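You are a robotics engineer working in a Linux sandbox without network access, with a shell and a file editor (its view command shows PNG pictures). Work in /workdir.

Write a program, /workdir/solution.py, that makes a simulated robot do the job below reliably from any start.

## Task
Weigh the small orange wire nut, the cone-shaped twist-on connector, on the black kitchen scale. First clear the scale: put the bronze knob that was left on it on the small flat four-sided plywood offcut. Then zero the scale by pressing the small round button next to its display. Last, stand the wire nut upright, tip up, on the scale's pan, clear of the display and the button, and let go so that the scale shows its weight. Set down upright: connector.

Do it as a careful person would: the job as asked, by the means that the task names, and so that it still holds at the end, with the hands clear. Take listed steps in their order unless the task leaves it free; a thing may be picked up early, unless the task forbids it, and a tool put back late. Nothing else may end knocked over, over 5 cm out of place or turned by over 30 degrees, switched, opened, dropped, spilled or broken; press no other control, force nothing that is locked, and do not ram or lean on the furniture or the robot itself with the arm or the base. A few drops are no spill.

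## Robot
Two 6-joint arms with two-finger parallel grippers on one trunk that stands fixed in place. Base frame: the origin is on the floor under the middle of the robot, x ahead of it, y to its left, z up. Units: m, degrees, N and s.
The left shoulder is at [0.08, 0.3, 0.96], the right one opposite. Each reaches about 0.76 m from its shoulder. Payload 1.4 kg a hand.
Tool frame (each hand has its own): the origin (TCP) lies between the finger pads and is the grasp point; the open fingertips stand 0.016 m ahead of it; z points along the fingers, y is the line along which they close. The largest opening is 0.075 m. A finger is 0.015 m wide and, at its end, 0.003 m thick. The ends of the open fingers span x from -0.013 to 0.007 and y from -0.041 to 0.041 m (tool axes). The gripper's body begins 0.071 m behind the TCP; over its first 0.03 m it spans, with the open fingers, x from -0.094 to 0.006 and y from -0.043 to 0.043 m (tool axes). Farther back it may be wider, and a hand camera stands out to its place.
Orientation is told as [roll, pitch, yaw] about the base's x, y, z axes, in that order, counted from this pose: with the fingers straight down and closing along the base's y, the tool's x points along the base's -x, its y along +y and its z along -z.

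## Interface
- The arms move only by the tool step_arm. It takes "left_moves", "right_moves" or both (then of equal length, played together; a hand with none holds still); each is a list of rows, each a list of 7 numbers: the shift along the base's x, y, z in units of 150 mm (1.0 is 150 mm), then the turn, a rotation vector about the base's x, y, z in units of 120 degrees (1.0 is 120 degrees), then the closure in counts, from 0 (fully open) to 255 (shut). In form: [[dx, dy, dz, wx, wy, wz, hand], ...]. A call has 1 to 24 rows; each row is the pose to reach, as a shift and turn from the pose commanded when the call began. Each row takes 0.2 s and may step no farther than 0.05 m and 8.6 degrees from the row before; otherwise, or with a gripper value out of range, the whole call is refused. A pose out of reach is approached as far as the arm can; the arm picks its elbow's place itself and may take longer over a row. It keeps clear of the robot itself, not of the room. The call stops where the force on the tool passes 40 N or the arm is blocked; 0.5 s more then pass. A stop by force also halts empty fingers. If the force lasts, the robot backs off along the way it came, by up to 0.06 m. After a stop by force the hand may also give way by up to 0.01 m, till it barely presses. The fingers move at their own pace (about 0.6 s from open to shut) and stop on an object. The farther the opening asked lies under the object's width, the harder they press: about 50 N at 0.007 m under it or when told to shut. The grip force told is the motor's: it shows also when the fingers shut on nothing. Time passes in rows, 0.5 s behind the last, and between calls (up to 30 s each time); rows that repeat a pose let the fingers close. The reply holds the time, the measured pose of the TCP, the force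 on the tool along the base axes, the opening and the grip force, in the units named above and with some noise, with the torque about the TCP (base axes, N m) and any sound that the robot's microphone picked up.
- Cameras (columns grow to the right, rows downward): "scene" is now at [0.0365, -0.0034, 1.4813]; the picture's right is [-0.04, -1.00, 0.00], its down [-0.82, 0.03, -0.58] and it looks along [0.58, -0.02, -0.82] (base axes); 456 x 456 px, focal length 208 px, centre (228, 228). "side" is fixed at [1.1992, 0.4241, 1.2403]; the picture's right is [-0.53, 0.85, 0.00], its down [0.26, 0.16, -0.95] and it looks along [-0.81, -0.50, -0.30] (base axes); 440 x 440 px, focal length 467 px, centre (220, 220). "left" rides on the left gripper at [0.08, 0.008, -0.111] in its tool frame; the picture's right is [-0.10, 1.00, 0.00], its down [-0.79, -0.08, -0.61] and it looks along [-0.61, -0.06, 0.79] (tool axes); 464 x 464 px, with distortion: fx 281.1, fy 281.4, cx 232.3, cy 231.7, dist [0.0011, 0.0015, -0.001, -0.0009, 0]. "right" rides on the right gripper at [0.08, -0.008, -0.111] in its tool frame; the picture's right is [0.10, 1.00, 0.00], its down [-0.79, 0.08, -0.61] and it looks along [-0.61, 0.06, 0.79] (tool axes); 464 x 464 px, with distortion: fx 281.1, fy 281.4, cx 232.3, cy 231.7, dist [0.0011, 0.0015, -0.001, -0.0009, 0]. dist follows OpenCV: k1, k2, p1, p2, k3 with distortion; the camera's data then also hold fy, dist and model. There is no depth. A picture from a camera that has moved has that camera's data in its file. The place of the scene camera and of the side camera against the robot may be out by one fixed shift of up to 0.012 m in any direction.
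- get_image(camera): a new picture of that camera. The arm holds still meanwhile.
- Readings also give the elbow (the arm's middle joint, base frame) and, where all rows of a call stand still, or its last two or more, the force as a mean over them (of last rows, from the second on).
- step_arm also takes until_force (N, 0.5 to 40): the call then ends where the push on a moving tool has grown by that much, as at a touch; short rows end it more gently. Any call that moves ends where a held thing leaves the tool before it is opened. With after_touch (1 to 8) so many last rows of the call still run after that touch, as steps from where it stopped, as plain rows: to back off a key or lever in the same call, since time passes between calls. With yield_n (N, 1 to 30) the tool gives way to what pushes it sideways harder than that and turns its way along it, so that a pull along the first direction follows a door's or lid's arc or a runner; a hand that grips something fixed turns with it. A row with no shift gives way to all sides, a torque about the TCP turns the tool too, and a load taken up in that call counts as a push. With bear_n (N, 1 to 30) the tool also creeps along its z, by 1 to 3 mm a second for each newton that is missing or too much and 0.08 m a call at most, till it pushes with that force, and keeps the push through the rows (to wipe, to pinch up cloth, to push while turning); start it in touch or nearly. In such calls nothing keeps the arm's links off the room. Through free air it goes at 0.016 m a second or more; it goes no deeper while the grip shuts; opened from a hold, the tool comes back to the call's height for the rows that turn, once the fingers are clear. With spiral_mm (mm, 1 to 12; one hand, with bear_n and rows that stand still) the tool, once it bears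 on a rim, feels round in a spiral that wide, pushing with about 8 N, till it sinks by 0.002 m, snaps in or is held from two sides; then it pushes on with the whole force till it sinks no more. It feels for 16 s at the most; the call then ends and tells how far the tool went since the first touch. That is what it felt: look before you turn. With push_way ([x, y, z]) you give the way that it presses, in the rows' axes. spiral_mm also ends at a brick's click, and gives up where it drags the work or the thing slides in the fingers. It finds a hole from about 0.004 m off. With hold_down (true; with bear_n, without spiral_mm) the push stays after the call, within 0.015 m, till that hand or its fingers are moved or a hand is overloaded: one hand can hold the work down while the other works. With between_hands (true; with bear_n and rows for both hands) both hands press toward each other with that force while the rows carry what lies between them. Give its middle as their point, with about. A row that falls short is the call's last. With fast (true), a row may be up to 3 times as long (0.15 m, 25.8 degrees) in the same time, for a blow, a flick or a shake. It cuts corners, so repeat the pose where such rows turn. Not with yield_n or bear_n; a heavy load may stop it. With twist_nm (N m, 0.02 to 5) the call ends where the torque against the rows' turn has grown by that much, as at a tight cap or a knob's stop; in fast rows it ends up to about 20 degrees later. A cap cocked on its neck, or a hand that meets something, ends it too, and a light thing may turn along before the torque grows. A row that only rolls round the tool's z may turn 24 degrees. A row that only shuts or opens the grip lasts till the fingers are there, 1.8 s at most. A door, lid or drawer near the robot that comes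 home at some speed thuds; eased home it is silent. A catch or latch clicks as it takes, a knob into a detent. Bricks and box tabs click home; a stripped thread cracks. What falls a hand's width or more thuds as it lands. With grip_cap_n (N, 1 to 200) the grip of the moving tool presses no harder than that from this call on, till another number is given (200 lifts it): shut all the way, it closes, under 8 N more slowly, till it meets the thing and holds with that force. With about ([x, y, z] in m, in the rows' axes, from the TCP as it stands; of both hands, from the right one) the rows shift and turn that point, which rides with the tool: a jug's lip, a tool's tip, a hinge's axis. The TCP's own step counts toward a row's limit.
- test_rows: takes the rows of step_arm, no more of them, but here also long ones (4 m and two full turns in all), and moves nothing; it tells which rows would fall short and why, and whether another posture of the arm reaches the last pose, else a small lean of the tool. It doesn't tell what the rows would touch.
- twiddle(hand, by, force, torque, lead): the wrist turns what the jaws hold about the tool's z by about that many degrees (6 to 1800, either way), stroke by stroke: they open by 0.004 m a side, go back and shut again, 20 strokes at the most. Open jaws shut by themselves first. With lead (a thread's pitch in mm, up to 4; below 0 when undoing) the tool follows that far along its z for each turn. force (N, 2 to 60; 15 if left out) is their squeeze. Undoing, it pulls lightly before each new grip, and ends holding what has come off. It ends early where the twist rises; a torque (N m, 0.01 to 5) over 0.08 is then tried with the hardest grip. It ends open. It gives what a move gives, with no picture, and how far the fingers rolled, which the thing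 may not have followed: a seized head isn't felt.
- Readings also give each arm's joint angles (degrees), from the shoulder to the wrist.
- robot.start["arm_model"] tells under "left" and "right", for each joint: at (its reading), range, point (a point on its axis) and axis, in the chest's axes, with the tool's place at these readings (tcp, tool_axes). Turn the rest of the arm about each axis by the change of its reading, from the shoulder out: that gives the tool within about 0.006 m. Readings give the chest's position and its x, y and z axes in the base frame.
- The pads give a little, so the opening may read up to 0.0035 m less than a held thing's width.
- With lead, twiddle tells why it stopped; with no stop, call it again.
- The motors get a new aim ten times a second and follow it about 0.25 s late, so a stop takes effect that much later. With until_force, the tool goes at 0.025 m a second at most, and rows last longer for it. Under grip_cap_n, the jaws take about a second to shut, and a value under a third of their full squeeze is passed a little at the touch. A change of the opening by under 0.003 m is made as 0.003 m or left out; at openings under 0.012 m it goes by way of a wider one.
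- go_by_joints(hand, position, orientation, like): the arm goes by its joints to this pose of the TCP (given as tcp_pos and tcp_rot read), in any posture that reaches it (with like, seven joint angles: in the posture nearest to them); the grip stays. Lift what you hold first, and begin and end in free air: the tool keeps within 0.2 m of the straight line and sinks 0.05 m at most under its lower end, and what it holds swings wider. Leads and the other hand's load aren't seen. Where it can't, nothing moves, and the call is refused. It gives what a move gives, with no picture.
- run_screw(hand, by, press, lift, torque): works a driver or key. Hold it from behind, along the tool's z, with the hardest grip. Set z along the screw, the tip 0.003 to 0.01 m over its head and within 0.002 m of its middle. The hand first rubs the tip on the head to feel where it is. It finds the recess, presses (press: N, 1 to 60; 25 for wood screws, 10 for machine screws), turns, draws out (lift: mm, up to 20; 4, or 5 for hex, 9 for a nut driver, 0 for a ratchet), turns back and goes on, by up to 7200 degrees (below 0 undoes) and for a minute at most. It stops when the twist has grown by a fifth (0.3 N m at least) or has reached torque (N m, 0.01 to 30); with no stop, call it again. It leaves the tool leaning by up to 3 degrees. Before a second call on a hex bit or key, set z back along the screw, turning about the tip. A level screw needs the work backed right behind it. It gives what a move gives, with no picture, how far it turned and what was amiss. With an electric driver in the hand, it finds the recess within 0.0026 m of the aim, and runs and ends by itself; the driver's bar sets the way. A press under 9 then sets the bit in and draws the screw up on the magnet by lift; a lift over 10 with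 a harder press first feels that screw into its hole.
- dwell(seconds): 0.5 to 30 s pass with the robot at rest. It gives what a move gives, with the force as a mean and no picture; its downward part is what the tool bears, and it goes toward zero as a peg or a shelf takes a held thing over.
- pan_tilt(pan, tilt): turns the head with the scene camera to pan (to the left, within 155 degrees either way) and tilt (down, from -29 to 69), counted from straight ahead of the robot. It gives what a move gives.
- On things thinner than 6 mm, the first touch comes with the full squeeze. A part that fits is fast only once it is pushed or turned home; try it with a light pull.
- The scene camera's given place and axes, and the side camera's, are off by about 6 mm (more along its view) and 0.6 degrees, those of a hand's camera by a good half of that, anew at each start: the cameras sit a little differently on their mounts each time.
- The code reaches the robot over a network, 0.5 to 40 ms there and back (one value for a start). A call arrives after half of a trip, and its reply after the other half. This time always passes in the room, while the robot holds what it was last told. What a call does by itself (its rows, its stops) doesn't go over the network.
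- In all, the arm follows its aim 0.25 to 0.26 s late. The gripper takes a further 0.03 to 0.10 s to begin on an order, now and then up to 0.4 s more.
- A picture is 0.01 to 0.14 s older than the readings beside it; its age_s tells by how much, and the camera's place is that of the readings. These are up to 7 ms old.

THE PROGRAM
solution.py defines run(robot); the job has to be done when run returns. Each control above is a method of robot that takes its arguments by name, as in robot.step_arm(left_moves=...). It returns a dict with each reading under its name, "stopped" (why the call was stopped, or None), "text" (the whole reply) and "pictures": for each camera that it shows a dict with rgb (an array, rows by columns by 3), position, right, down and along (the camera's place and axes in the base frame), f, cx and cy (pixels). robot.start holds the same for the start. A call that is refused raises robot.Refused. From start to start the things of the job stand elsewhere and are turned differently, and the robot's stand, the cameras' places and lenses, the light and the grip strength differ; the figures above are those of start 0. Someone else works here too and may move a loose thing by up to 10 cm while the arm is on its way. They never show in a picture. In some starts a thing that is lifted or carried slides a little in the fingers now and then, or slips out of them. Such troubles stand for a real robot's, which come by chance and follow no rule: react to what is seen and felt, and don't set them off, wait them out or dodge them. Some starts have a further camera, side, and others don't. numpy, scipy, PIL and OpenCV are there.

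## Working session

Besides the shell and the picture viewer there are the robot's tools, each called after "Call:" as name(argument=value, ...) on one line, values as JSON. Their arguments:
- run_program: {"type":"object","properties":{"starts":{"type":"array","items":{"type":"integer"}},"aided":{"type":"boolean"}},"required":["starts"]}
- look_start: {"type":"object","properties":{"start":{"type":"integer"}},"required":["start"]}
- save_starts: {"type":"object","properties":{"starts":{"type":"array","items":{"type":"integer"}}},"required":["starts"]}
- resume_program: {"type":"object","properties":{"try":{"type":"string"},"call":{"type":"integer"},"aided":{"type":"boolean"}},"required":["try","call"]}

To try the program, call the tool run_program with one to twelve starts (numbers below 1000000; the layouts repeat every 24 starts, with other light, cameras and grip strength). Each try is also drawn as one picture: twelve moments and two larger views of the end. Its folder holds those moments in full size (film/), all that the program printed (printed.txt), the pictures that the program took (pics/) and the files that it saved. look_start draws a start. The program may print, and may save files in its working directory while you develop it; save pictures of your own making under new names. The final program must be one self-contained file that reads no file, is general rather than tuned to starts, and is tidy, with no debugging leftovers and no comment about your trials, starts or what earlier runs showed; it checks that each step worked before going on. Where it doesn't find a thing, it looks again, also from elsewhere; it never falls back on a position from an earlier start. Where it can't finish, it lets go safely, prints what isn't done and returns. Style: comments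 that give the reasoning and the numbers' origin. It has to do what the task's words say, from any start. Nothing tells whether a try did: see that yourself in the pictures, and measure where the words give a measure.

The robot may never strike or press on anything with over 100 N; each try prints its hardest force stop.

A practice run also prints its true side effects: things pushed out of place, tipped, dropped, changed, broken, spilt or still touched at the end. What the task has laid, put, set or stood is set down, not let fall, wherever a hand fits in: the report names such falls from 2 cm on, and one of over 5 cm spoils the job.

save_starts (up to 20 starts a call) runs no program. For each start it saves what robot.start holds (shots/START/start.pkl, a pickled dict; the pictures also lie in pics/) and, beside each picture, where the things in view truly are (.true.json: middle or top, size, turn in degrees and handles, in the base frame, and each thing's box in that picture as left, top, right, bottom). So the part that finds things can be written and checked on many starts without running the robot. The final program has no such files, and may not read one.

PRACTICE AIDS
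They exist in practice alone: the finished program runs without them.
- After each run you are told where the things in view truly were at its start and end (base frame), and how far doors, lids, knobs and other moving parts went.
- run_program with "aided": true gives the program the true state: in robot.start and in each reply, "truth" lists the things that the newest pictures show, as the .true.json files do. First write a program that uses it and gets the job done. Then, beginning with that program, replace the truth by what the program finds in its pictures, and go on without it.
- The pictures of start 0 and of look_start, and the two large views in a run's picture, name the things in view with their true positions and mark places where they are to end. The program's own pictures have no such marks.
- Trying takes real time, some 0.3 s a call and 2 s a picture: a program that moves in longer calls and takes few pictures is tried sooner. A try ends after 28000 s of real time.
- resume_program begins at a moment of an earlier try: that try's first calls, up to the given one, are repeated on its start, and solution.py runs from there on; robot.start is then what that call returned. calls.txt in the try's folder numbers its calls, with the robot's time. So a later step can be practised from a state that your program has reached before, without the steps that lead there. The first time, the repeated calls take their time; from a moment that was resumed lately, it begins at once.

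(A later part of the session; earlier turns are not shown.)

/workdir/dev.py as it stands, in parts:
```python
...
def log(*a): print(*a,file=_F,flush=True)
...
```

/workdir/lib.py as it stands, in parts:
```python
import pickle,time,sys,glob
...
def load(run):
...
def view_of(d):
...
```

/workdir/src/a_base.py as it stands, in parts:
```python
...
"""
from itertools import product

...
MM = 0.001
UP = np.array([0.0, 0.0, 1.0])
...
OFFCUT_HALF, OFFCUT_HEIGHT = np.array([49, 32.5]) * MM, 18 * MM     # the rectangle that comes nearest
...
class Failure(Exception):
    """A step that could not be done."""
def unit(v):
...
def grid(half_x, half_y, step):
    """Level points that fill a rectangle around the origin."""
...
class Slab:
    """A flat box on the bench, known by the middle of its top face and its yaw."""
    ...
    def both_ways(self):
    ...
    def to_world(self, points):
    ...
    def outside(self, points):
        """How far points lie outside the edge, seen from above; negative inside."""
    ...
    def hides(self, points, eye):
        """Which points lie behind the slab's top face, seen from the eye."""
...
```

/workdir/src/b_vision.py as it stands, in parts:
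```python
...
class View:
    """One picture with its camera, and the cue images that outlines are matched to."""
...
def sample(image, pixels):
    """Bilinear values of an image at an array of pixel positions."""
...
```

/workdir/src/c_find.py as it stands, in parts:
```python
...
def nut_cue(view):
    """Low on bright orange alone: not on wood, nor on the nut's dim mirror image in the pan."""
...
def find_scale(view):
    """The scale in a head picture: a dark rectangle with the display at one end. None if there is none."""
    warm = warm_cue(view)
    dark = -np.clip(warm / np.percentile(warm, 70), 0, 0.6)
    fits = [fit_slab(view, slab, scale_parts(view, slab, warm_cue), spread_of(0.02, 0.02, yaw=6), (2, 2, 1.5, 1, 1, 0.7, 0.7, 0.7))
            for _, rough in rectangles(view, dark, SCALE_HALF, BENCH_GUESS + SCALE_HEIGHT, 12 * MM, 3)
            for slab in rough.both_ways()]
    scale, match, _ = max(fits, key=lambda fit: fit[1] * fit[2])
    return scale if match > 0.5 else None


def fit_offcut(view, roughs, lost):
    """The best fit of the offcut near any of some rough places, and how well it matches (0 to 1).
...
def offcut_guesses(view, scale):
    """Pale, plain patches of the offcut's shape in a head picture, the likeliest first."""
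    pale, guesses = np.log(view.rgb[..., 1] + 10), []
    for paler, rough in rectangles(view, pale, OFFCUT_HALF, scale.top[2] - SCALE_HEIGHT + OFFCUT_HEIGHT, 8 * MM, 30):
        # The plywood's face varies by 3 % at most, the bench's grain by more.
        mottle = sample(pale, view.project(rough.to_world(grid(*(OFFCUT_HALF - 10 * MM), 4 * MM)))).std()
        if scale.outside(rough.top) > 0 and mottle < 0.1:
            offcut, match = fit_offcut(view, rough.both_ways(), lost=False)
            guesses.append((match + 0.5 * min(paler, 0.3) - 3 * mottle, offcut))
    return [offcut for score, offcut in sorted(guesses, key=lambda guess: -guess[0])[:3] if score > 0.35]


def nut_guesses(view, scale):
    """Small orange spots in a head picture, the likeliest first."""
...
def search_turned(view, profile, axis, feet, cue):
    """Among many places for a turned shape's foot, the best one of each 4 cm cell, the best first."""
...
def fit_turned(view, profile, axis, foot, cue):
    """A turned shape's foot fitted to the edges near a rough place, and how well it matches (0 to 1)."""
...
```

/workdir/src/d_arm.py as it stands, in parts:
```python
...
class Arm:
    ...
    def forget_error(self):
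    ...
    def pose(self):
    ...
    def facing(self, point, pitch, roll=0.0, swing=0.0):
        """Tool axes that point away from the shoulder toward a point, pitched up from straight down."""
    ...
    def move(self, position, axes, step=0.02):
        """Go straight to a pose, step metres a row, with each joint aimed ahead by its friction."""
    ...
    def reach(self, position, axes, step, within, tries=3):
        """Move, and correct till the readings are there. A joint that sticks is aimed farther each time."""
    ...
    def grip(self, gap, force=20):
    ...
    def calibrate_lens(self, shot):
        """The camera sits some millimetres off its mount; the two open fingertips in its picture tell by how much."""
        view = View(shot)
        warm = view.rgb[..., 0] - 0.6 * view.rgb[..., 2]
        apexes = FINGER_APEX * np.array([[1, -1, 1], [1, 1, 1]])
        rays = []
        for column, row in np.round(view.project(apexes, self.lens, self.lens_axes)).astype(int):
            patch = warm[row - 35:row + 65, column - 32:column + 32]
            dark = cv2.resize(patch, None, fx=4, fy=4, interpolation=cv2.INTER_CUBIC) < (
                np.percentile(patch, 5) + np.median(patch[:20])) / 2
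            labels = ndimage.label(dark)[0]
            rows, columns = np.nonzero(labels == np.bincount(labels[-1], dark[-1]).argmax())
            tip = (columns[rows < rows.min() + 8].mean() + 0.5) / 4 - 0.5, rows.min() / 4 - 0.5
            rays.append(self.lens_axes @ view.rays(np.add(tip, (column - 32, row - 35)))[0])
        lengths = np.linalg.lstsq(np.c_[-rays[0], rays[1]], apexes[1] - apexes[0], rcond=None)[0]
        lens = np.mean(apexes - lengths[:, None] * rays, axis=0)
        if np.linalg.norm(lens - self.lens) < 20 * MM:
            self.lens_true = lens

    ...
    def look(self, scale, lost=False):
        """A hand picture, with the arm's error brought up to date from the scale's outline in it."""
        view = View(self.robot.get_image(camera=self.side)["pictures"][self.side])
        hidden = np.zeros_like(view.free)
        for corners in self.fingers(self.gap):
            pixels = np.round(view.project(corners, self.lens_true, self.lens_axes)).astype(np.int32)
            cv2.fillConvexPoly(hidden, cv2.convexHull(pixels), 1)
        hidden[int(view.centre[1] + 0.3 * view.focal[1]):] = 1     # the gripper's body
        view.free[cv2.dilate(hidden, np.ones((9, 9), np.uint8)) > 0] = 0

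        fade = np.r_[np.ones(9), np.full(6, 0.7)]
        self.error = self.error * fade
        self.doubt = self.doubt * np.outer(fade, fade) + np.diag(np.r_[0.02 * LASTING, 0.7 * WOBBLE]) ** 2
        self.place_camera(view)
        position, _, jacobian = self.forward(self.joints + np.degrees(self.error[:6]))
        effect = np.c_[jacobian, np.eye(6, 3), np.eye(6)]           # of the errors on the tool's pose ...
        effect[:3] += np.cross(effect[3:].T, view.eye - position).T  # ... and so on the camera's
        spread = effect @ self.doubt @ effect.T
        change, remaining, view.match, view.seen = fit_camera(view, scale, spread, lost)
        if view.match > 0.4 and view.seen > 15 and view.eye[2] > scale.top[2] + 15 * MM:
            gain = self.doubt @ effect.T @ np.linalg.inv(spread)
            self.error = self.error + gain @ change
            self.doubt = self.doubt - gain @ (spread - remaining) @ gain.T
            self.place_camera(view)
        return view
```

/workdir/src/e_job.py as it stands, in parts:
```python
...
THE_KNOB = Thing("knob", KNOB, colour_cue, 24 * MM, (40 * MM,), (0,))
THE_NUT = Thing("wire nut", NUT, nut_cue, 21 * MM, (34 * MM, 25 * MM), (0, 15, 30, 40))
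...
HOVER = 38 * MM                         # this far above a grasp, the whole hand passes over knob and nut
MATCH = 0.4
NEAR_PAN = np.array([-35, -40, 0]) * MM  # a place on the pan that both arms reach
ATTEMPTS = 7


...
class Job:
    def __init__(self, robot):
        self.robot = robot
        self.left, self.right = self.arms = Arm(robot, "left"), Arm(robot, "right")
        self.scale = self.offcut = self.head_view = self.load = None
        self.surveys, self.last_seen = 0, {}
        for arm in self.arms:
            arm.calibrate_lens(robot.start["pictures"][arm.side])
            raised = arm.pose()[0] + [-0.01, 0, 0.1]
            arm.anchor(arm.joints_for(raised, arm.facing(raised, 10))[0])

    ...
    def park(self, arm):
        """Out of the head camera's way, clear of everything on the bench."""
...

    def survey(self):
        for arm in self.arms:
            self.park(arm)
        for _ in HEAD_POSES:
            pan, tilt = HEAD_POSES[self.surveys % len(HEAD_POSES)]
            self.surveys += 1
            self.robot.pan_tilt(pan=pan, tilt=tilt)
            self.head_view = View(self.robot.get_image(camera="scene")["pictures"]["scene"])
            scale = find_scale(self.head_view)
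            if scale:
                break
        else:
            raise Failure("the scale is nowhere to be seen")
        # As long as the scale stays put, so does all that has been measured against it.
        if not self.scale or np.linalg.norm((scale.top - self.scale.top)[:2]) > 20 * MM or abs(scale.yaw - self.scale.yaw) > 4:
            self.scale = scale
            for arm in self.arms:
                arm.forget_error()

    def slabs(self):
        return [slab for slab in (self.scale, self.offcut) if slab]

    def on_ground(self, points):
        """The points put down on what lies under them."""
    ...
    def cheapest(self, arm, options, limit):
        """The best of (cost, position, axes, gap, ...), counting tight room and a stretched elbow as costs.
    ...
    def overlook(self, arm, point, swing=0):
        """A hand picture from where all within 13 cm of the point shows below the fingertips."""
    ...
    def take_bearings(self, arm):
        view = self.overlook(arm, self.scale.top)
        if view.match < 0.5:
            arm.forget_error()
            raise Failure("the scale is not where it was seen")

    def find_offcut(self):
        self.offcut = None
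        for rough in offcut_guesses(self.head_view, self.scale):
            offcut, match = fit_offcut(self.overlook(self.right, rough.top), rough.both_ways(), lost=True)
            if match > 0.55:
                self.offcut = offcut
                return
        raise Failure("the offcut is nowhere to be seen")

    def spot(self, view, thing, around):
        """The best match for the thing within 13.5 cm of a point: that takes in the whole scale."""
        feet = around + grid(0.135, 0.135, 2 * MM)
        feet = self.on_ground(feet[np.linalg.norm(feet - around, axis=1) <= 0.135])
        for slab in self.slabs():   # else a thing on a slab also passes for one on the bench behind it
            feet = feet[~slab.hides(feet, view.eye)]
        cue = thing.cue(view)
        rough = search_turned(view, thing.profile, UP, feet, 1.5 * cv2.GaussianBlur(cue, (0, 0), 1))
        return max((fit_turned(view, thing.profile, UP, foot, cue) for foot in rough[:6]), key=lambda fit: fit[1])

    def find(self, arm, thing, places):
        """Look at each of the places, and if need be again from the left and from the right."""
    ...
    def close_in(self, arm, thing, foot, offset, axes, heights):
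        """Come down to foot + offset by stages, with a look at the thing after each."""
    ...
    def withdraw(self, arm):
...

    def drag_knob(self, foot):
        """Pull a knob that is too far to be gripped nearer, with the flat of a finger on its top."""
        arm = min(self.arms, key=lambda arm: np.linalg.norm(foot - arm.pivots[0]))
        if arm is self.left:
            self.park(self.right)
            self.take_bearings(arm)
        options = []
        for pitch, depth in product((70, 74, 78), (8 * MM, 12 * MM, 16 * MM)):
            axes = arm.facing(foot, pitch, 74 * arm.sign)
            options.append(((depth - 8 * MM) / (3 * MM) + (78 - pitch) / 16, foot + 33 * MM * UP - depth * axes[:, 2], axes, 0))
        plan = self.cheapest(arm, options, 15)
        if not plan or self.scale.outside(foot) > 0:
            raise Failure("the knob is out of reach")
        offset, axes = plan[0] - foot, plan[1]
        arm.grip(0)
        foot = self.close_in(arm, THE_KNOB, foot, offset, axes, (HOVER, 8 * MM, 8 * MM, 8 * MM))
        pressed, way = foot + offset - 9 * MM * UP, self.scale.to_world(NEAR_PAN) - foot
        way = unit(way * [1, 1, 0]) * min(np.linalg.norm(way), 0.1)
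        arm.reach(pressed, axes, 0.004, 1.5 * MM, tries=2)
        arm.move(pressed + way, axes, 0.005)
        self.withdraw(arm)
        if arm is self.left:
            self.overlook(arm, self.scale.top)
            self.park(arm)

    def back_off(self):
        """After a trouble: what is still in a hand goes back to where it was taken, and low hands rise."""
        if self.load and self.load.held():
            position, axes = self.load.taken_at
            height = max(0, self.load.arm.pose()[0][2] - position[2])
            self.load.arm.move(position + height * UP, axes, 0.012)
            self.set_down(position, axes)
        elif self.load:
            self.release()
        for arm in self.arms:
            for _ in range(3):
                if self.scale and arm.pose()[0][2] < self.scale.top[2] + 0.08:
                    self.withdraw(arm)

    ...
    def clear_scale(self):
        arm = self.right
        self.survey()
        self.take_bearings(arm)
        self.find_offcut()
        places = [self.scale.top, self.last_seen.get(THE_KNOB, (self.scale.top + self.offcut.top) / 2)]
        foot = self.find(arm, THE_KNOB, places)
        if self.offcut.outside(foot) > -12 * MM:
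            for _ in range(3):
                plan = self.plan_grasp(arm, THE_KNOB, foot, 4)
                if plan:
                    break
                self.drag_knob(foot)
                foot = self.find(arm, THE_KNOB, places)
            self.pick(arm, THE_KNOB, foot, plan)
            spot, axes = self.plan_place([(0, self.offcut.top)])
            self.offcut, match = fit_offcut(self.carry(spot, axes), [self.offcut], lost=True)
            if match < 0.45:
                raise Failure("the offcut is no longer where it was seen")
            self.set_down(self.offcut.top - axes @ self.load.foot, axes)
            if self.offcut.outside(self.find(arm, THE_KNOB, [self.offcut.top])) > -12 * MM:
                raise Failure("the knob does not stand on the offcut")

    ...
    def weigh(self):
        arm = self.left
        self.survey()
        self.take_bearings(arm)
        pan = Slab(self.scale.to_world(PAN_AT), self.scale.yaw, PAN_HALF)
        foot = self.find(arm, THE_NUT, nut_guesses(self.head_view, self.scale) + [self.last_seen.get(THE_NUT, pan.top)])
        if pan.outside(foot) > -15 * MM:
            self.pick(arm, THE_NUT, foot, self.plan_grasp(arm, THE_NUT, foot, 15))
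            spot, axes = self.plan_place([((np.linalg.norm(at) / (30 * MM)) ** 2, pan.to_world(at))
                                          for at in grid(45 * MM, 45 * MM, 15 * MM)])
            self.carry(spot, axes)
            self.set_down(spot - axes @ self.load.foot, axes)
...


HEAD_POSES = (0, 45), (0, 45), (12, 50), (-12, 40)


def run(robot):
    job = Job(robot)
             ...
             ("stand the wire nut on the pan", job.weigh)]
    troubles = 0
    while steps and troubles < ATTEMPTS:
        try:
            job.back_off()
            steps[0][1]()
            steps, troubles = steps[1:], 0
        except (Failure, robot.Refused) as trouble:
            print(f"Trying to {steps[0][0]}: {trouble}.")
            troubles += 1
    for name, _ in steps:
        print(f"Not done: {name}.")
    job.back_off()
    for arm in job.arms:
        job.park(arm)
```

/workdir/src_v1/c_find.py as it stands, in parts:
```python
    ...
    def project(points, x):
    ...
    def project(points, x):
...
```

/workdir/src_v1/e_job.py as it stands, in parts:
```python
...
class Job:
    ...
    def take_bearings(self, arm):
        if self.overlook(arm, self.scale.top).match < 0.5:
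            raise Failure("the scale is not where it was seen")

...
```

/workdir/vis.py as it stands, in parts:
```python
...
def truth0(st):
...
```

```bash
cd /workdir && python - <<'E'
def sub(f,a,b):
    s=open(f).read();assert s.count(a)==1,(f,a,s.count(a));open(f,'w').write(s.replace(a,b))
def between(f,a,b,new):
    s=open(f).read();i=s.index(a);j=s.index(b,i) if b else len(s);open(f,'w').write(s[:i]+new+s[j:])
sub('src/c_find.py','''        # The plywood's face varies by 3 % at most, the bench's grain by more.
        mottle = sample(pale, view.project(rough.to_world(grid(*(OFFCUT_HALF - 10 * MM), 4 * MM)))).std()
''','''        # The plywood's face varies by 3 % at most, the bench's grain by more. Quartiles overlook a knob on it.
        face = sample(pale, view.project(rough.to_world(grid(*(OFFCUT_HALF - 6 * MM), 4 * MM))))
        mottle = np.ptp(np.percentile(face, (35, 85)))
''')
f='src/e_job.py'
between(f,'    def survey','    def slabs','''    def survey(self):
        """Start afresh from a head picture; each time round, the head takes another pose."""
        for arm in self.arms:
            self.park(arm)
            arm.forget_error()
        pan, tilt = next(self.head_poses)
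        self.robot.pan_tilt(pan=pan, tilt=tilt)
        self.head_view = View(self.robot.get_image(camera="scene")["pictures"]["scene"])
        self.scale = find_scale(self.head_view)

''')
sub(f,'self.surveys, self.last_seen = 0, {}','self.head_poses, self.last_seen = cycle(HEAD_POSES), {}')
sub('src/a_base.py','import product','import cycle, product')
sub('src/c_find.py','''    return scale if match > 0.5 else None''','''    if match < 0.5:
        raise Failure("the scale is nowhere to be seen")
    return scale''')
sub('src/c_find.py',' None if there is none.','')
s=open(f).read().replace('''                arm.forget_error()
                raise''','''                raise''').replace('''        view = self.overlook(arm, self.scale.top)
        if view.match < 0.5:
            arm.forget_error()
''','''        if self.overlook(arm, self.scale.top).match < 0.5:
''').replace('''HEAD_POSES = (0, 45), (0, 45), (12, 50), (-12, 40)


''','').replace('ATTEMPTS = 7\n','HEAD_POSES = (0, 45), (8, 48), (-8, 42)\nATTEMPTS = 7\n');open(f,'w').write(s)
between(f,'    def find_offcut','    def spot','''    def find_offcut(self):
        for rough in offcut_guesses(self.head_view, self.scale) + self.slabs()[1:]:
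            offcut, match = fit_offcut(self.overlook(self.right, rough.top), rough.both_ways(), lost=True)
            if match > 0.6:
                self.offcut = offcut
                return
        raise Failure("the offcut is nowhere to be seen")

''')
between(f,'    def drag_knob','    def back_off','''    def drag(self, arm, thing, foot, goal):
        """Pull a thing that is too far to be gripped nearer, with the flat of a finger on its top."""
        options = []
        for pitch, depth in product((70, 74, 78), (8 * MM, 12 * MM, 16 * MM)):
            axes = arm.facing(foot, pitch, 74 * arm.sign)
            position = foot + (thing.profile[-1, 0] + 6 * MM) * UP - depth * axes[:, 2]
            options.append(((depth - 8 * MM) / (3 * MM) + (78 - pitch) / 16, position, axes, 0))
        plan = self.cheapest(arm, options, 15)
        if not plan:
            raise Failure(f"the {thing.name} is out of reach")
        offset, axes = plan[0] - foot, plan[1]
        arm.grip(0)
        foot = self.close_in(arm, thing, foot, offset, axes, (HOVER, 8 * MM, 8 * MM, 8 * MM))
        pressed, way = foot + offset - 9 * MM * UP, goal - foot
        way = unit(way * [1, 1, 0]) * min(np.linalg.norm(way), 0.1)
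        arm.reach(pressed, axes, 0.004, 1.5 * MM, tries=2)
        arm.move(pressed + way, axes, 0.005)
        self.withdraw(arm)

    def drag_knob(self, foot):
        arm = min(self.arms, key=lambda arm: np.linalg.norm(foot - arm.pivots[0]))
        if arm is self.left:
            self.park(self.right)
            self.take_bearings(arm)
        self.drag(arm, THE_KNOB, foot, self.scale.to_world(NEAR_PAN))
        if arm is self.left:
            self.overlook(arm, self.scale.top)
            self.park(arm)

''')
sub(f,'''        arm = self.right
        self.survey()
''','''        arm = self.right
''')
sub(f,'''        arm = self.left
        self.survey()
''','''        arm = self.left
        self.park(self.right)
''')
sub(f,'''            if self.offcut.outside(self.find(arm, THE_KNOB, [self.offcut.top])) > -12 * MM:
''','''            view = self.overlook(arm, self.offcut.top)
            self.offcut, match = fit_offcut(view, [self.offcut], lost=True)
            foot, knob_match = self.spot(view, THE_KNOB, self.offcut.top)
            if match < 0.55 or knob_match < MATCH or self.offcut.outside(foot) > -12 * MM:
''')
between(f,'    troubles = 0','    for name, _ in steps','''    troubles = 0
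    while steps and troubles < ATTEMPTS:
        try:
            job.back_off()
            job.survey()
            while steps:
                steps[0][1]()
                steps, troubles = steps[1:], 0
        except (Failure, robot.Refused) as trouble:
            print(f"Trying to {steps[0][0]}: {trouble}.")
            troubles += 1
''')
E
cat > exp5.py <<'E'

def run(robot):
    job=Job(robot);arm=job.left;job.survey();job.take_bearings(arm)
    foot=job.find(arm,THE_NUT,nut_guesses(job.head_view,job.scale))
    for k in range(3):
        try:
            job.drag(arm,THE_NUT,foot,foot+.04*unit(arm.pivots[0]-foot))
        except Failure as e:print(e);job.back_off()
        foot=job.find(arm,THE_NUT,[foot])
E
./build.sh exp5.py; cat > t33.py <<'E'
from lib import *
for st,shot,top,yaw,src in pickle.load(open('heads.pkl','rb'))[40::2]:
    t=truth0(st);view=View(shot);scale=find_scale(view);p=np.array(t['plywood offcut']['centre'])-t['kitchen scale']['centre']+scale.top
    print(st,[int(np.linalg.norm((o.top-p)[:2])*1e3) for o in offcut_guesses(view,scale)],end=' | ')
for run in['013_start36','013_start38','013_start41','013_start45','013_start46','013_start47','012_start10','012_start15','012_start18','012_start19','012_start9','011_start6','011_start2']:
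    st=int(run.split('start')[1]);t=truth0(st);view=View([x for x in load(run) if x['cam']=='scene'][-1]['shot']);scale=find_scale(view);p=np.array(t['plywood offcut']['centre'])-t['kitchen scale']['centre']+scale.top
    print('K',st,[int(np.linalg.norm((o.top-p)[:2])*1e3) for o in offcut_guesses(view,scale)],end=' | ')
E
python t33.py
```

```text
0 [4, 1031] | 7 [6] | 18 [1] | 1 [3] | 2 [4] | 5 [3] | 7 [7] | 10 [2] | 12 [3] | 14 [1, 413] | 16 [3, 939] | 18 [1] | 20 [3, 982, 852] | K 36 [] | K 38 [] | K 41 [434] | K 45 [4, 262] | K 46 [7] | K 47 [5, 896] | K 10 [] | K 15 [2, 497] | K 18 [423] | K 19 [2] | K 9 [917] | K 6 [] | K 2 [303] | 
```

Call:
run_program(starts=[65], aided=true)

```text
start 65: the program crashed; ended at 0 s after 0 calls; force stops 0; side effects: none; picture: runs/014_start65/film.png
truly, at the start (base frame, m): bronze cabinet knob middle [0.765, 0.023, 0.911], turned 77.0 degrees; plywood offcut middle [0.63, -0.139, 0.889], turned 123.0 degrees; kitchen scale tare button middle [0.614, -0.005, 0.899], slid to -0.0 (shut 0.0, open 0.002); wire connector middle [0.794, 0.314, 0.892], turned -121.0 degrees; kitchen scale pan top [0.718, 0.05, 0.898], turned -90.0 degrees; shelf support clip middle [0.71, 0.31, 0.886], turned 90.0 degrees; kitchen scale middle [0.7, 0.05, 0.889], turned -90.0 degrees; cedar shim middle [0.76, -0.53, 0.883], turned 88.0 degrees
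truly, at the end (base frame, m): bronze cabinet knob middle [0.765, 0.023, 0.911], turned 77.0 degrees; plywood offcut middle [0.63, -0.139, 0.889], turned 123.0 degrees; kitchen scale tare button middle [0.614, -0.005, 0.899], slid to -0.0 (shut 0.0, open 0.002); wire connector middle [0.794, 0.314, 0.892], turned -121.0 degrees; kitchen scale pan top [0.718, 0.05, 0.898], turned -90.0 degrees; shelf support clip middle [0.71, 0.31, 0.886], turned 90.0 degrees; kitchen scale middle [0.7, 0.05, 0.889], turned -90.0 degrees; cedar shim middle [0.76, -0.53, 0.883], turned 88.0 degrees
truly, parts that move: kitchen scale tare button slides from 0 (shut) to 2 (open) mm: -0 at the start, -0 to -0 on the way, -0 at the end
Traceback (most recent call last):
  File "solution.py", line 1154, in run
    try: _run(_Spy(robot))
         ~~~~^^^^^^^^^^^^^
  File "solution.py", line 1066, in run
    job=Job(robot);arm=job.left;job.survey();job.take_bearings(arm)
  File "solution.py", line 750, in __init__
    arm.calibrate_lens(robot.start["pictures"][arm.side])
    ~~~~~~~~~~~~~~~~~~^^^^^^^^^^^^^^^^^^^^^^^^^^^^^^^^^^^
  File "solution.py", line 637, in calibrate_lens
    for column, row in np.round(view.project(apexes, self.lens, self.lens_axes)).astype(int):
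                                ~~~~~~~~~~~~^^^^^^^^^^^^^^^^^^^^^^^^^^^^^^^^^^^
TypeError: View.project() takes 2 positional arguments but 4 were given
```

```bash
cd /workdir && python - <<'E'
def sub(f,a,b):
    s=open(f).read();assert s.count(a)==1,(f,a,s.count(a));open(f,'w').write(s.replace(a,b))
sub('src/c_find.py','''        # The plywood's face varies by 3 % at most, the bench's grain by more. Quartiles overlook a knob on it.
        face = sample(pale, view.project(rough.to_world(grid(*(OFFCUT_HALF - 6 * MM), 4 * MM))))
        mottle = np.ptp(np.percentile(face, (35, 85)))
''','''        # The plywood's face varies by 3 % at most, the bench's grain by more.
        mottle = sample(pale, view.project(rough.to_world(grid(*(OFFCUT_HALF - 10 * MM), 4 * MM)))).std()
''')
sub('src/e_job.py','''        for rough in offcut_guesses(self.head_view, self.scale) + self.slabs()[1:]:''','''        # Once seen, it is first sought there again: with the knob on it, the head camera hardly makes it out.
        for rough in ([self.offcut] if self.offcut else []) + offcut_guesses(self.head_view, self.scale):''')
f='src/d_arm.py'
sub(f,'''        view = View(shot)
        warm''','''        view = View(shot)
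        view.eye, view.axes = self.lens, self.lens_axes     # all in tool axes
        warm''')
sub(f,'view.project(apexes, self.lens, self.lens_axes)','view.project(apexes)')
sub(f,'''        hidden = np.zeros_like(view.free)
''','''        view.eye, view.axes, hidden = self.lens_true, self.lens_axes, np.zeros_like(view.free)
''')
sub(f,'view.project(corners, self.lens_true, self.lens_axes)','view.project(corners)')
E
./build.sh exp5.py; pip list 2>/dev/null | grep -i "flake\|lint"
```

```text
(no output)
```

Call:
run_program(starts=[65], aided=true)

```text
start 65: the program ran to its end; ended at 110 s after 61 calls; force stops 0; side effects: shelf support clip was pushed out of place; picture: runs/015_start65/film.png
truly, at the start (base frame, m): bronze cabinet knob middle [0.765, 0.023, 0.911], turned 77.0 degrees; plywood offcut middle [0.63, -0.139, 0.889], turned 123.0 degrees; kitchen scale tare button middle [0.614, -0.005, 0.899], slid to -0.0 (shut 0.0, open 0.002); wire connector middle [0.794, 0.314, 0.892], turned -121.0 degrees; kitchen scale pan top [0.718, 0.05, 0.898], turned -90.0 degrees; shelf support clip middle [0.71, 0.31, 0.886], turned 90.0 degrees; kitchen scale middle [0.7, 0.05, 0.889], turned -90.0 degrees; cedar shim middle [0.76, -0.53, 0.883], turned 88.0 degrees
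truly, at the end (base frame, m): bronze cabinet knob middle [0.765, 0.023, 0.911], turned 77.0 degrees; plywood offcut middle [0.63, -0.139, 0.889], turned 123.0 degrees; kitchen scale tare button middle [0.614, -0.005, 0.899], slid to -0.0 (shut 0.0, open 0.002); wire connector middle [0.689, 0.308, 0.892], turned -73.0 degrees; kitchen scale pan top [0.718, 0.05, 0.898], turned -90.0 degrees; shelf support clip middle [0.677, 0.322, 0.886], turned 58.0 degrees; kitchen scale middle [0.7, 0.05, 0.889], turned -90.0 degrees; second hinge screw middle [0.88, 0.214, 0.912], slid to 0.0 (shut 0.0, open 0.014); first hinge screw middle [0.88, 0.166, 0.912], slid to 0.0 (shut 0.0, open 0.014); third hinge screw middle [0.88, 0.406, 0.912], slid to 0.0 (shut 0.0, open 0.014); vise crank handle middle [0.451, -0.83, 0.959], turned to 0.0 degrees (shut 0.0, open 2880.0); cedar shim middle [0.76, -0.53, 0.883], turned 88.0 degrees; vise sliding jaw middle [0.567, -0.83, 0.96], slid to 0.0 (shut 0.0, open 0.048); door being fitted middle [0.98, 0.31, 0.897], turned 90.0 degrees; cedar shim middle [0.81, -0.53, 0.883], turned 93.0 degrees
truly, parts that move: kitchen scale tare button slides from 0 (shut) to 2 (open) mm: -0 at the start, -0 to -0 on the way, -0 at the end; vise crank handle turns from 0 (shut) to 2880 (open) degrees: 0 at the start, 0 to 0 on the way, 0 at the end; vise sliding jaw slides from 0 (shut) to 48 (open) mm: 0 at the start, 0 to 0 on the way, 0 at the end; first hinge screw slides from 0 (shut) to 14 (open) mm: 0 at the start, 0 to 0 on the way, 0 at the end; second hinge screw slides from 0 (shut) to 14 (open) mm: 0 at the start, 0 to 0 on the way, 0 at the end; third hinge screw slides from 0 (shut) to 14 (open) mm: 0 at the start, 0 to 0 on the way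, 0 at the end; fourth hinge screw slides from 0 (shut) to 14 (open) mm: 14 at the start, 14 to 14 on the way, 14 at the end; first dowel slides from 0 (shut) to 16 (open) mm: 0 at the start, 0 to 0 on the way, 0 at the end
the wire nut is no longer where it was seen
```

```bash
cd /workdir && cat > lg.sh <<'E'
#!/bin/sh
sed 's/  */ /g;s/corr.*\] m/m/' runs/$1/dev.txt | cut -c1-${W:-120}
E
chmod +x lg.sh; ./lg.sh 015_start65 | grep -v "^look" | head -60
```

```text
 TRUTH 1 knob [765. 23. 911.] tilt 0 yaw 77.0
 TRUTH 1 offcut [ 630. -139. 889.] tilt 0 yaw 123.0
 TRUTH 1 nut [794. 314. 892.] tilt 0 yaw -121.0
 TRUTH 1 scale [700. 50. 889.] tilt 0 yaw -90.0
== survey [695.1 60.1 894.8] -0.5
 spot nut [794.7 329.5 876.7] m 0.52 ERR [3.2 6.2 0.4]
 TRUTH 12 nut [735. 304. 892.] tilt 0 yaw -71.0
reach 13 l [771.8 328.6 947.9] err [-2 1 -1] elbow 61 Fz 0.9 gap 0.0
 track nut [802.3 334.1 884.6] m 0.07 ERR [69.8 20.9 8.3]
 spot nut [731.7 319.2 876.8] m 0.34 ERR [-0.7 5.4 0.5]
 spot nut [733.8 319.1 876.6] m 0.40 ERR [1.4 5.3 0.3]
 spot nut [730.1 317.2 877.3] m 0.67 ERR [-2.3 3.4 1. ]
reach 24 l [707.1 316.6 948. ] err [-2 2 -4] elbow 91 Fz 1.0 gap 0.0
 track nut [727.9 314.4 880.1] m 0.61 ERR [-4.4 0.6 3.8]
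reach 26 l [716.9 314.2 920.7] err [-1 1 -2] elbow 88 Fz 1.0 gap 0.0
 track nut [727.3 314.5 880.7] m 0.66 ERR [-5. 0.7 4.4]
reach 30 l [716.3 314.3 921.4] err [ 2 -1 3] [-1 4 -1] [ 0 0 -1] elbow 88 Fz -0.7 gap 0.0
 track nut [727.5 314.5 881.7] m 0.62 ERR [-4.9 0.7 5.4]
reach 33 l [719.7 314.3 905.4] err [ 1 -1 7] [2 1 7] elbow 87 Fz 3.6 gap 0.0
 TRUTH 34 nut [713. 304. 892.] tilt 0 yaw -73.0
 spot nut [713.3 319.7 876.2] m 0.33 ERR [ 2.9 5.7 -0.1]
 spot nut [710.1 319.5 877.2] m 0.37 ERR [-0.3 5.5 0.9]
 spot nut [712.7 317.5 876.7] m 0.42 ERR [2.4 3.5 0.4]
reach 45 l [689.9 316.9 947.9] err [-1 1 0] elbow 94 Fz 1.8 gap 0.0
 track nut [711.7 313.3 876.8] m 0.50 ERR [ 1.4 -0.7 0.5]
reach 49 l [700.8 313. 918. ] err [-1 1 -4] [ 1 -1 3] [0 1 0] elbow 91 Fz -0.5 gap 0.0
 track nut [712.6 314. 880.8] m 0.56 ERR [2.2 0. 4.5]
reach 52 l [701.7 313.7 922. ] err [-1 -1 -6] [ 1 1 -1] elbow 91 Fz -2.4 gap 0.0
 track nut [711.7 314.9 881.3] m 0.48 ERR [1.3 1. 5. ]
reach 55 l [704. 314.7 905.5] err [1 0 7] [ 2 -1 6] elbow 91 Fz 3.5 gap 0.0
 TRUTH 56 nut [689. 308. 893.] tilt 0 yaw -73.0
 spot nut [685. 323.4 877.1] m 0.38 ERR [-1.5 5.2 0.8]
 spot nut [686.1 323.6 876.4] m 0.41 ERR [-0.3 5.4 0.1]
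cpu 8.547844302 wall 178.1272373199463
```

```bash
cd /workdir && python mkspots.py > /dev/null; cat > t24.py <<'E'
from lib import *
O=pickle.load(open('spots.pkl','rb'));job=Job.__new__(Job)
def rg(v):return np.log((v.rgb[...,1]+20)/(v.rgb[...,0]+20))
C={'knob':colour_cue,'nut':nut_cue,'nut2':lambda v:2*nut_cue(v),'rg':lambda v:rg(v)/.05,'mix':lambda v:rg(v)/.08+nut_cue(v)}
for cn in sys.argv[1:]:
  R=[];thing=THE_KNOB if cn=='knob' else THE_NUT
  for o in O:
    if (o['name']=='knob')!=(cn=='knob') or o['run']<'011':continue
    v,job.scale=view_of(o['d']);job.offcut=Slab(*o['offcut'],OFFCUT_HALF)
    around=job.scale.top if job.scale.outside(o['true'])<0 else o['true'];radius=.135
    feet=around+grid(radius,radius,2*MM);feet=job.on_ground(feet[np.linalg.norm(feet-around,axis=1)<=radius]);cue=C[cn](v)
    for s in job.slabs():feet=feet[~s.hides(feet,v.eye)]
    rough=search_turned(v,thing.profile,UP,feet,1.5*cv2.GaussianBlur(cue,(0,0),1))
    fits=[fit_turned(v,thing.profile,UP,f,cue) for f in rough[:6]]
    e=[np.linalg.norm(f[0]-o['true']) for f in fits]
    T=max([(f[1],-k) for k,(f,x) in enumerate(zip(fits,e)) if x<.025],default=(0,0));Fa=max([(f[1],k) for k,(f,x) in enumerate(zip(fits,e)) if x>=.05],default=(0,0))
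    R.append((T[0],-T[1],Fa[0],o['run'].split('start')[1]+'/%d'%o['d']['n']))
  print(cn,len(R),'true',' '.join('%.2f'%r[0] for r in sorted(R)[:8]),'med %.2f'%np.median([r[0] for r in R]),'false',' '.join('%.2f'%r[2] for r in sorted(R,key=lambda r:-r[2])[:6]),'med %.2f'%np.median([r[2] for r in R]),'margin',' '.join('%s %.2f'%(r[3],r[0]-r[2]) for r in sorted(R,key=lambda r:r[0]-r[2])[:3]),'rank',max(r[1] for r in R),flush=True)
E
export OMP_NUM_THREADS=1; (python t24.py knob nut & python t24.py nut2 rg mix; wait); python -c "
from lib import *
for k,t in truth0(17).items():print(k,t.get('centre'),t.get('size'))"
```

```text
nut2 55 true 0.32 0.33 0.35 0.35 0.40 0.40 0.40 0.43 med 0.59 false 0.43 0.40 0.39 0.37 0.36 0.34 med 0.20 margin 11/94 0.04 19/106 0.05 36/94 0.16 rank 1
knob 59 true 0.38 0.45 0.45 0.48 0.48 0.50 0.51 0.51 med 0.60 false 0.36 0.35 0.34 0.34 0.34 0.34 med 0.30 margin 8/18 0.05 41/12 0.11 13/18 0.15 rank 2
rg 55 true 0.29 0.29 0.32 0.33 0.33 0.33 0.34 0.34 med 0.52 false 0.28 0.28 0.26 0.25 0.24 0.24 med 0.10 margin 36/94 0.04 7/109 0.11 11/94 0.11 rank 1
nut 55 true 0.31 0.33 0.33 0.37 0.38 0.38 0.40 0.40 med 0.55 false 0.33 0.31 0.30 0.29 0.29 0.26 med 0.15 margin 19/106 0.08 11/94 0.12 36/94 0.17 rank 1
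mix 55 true 0.30 0.30 0.33 0.35 0.37 0.37 0.39 0.42 med 0.58 false 0.36 0.36 0.34 0.33 0.31 0.29 med 0.17 margin 11/94 0.07 19/106 0.08 36/94 0.10 rank 1
bronze cabinet knob [0.765, 0.023, 0.911] [0.032, 0.032, 0.027]
plywood offcut [0.63, -0.139, 0.889] [0.1, 0.075, 0.018]
kitchen scale tare button [0.614, -0.005, 0.899] None
wire connector [0.794, 0.314, 0.892] [0.016, 0.016, 0.025]
kitchen scale pan None [0.146, 0.14]
shelf support clip [0.71, 0.31, 0.886] [0.028, 0.02, 0.012]
kitchen scale [0.7, 0.05, 0.889] [0.17, 0.22, 0.018]
cedar shim [0.76, -0.53, 0.883] [0.2, 0.034, 0.007]
```

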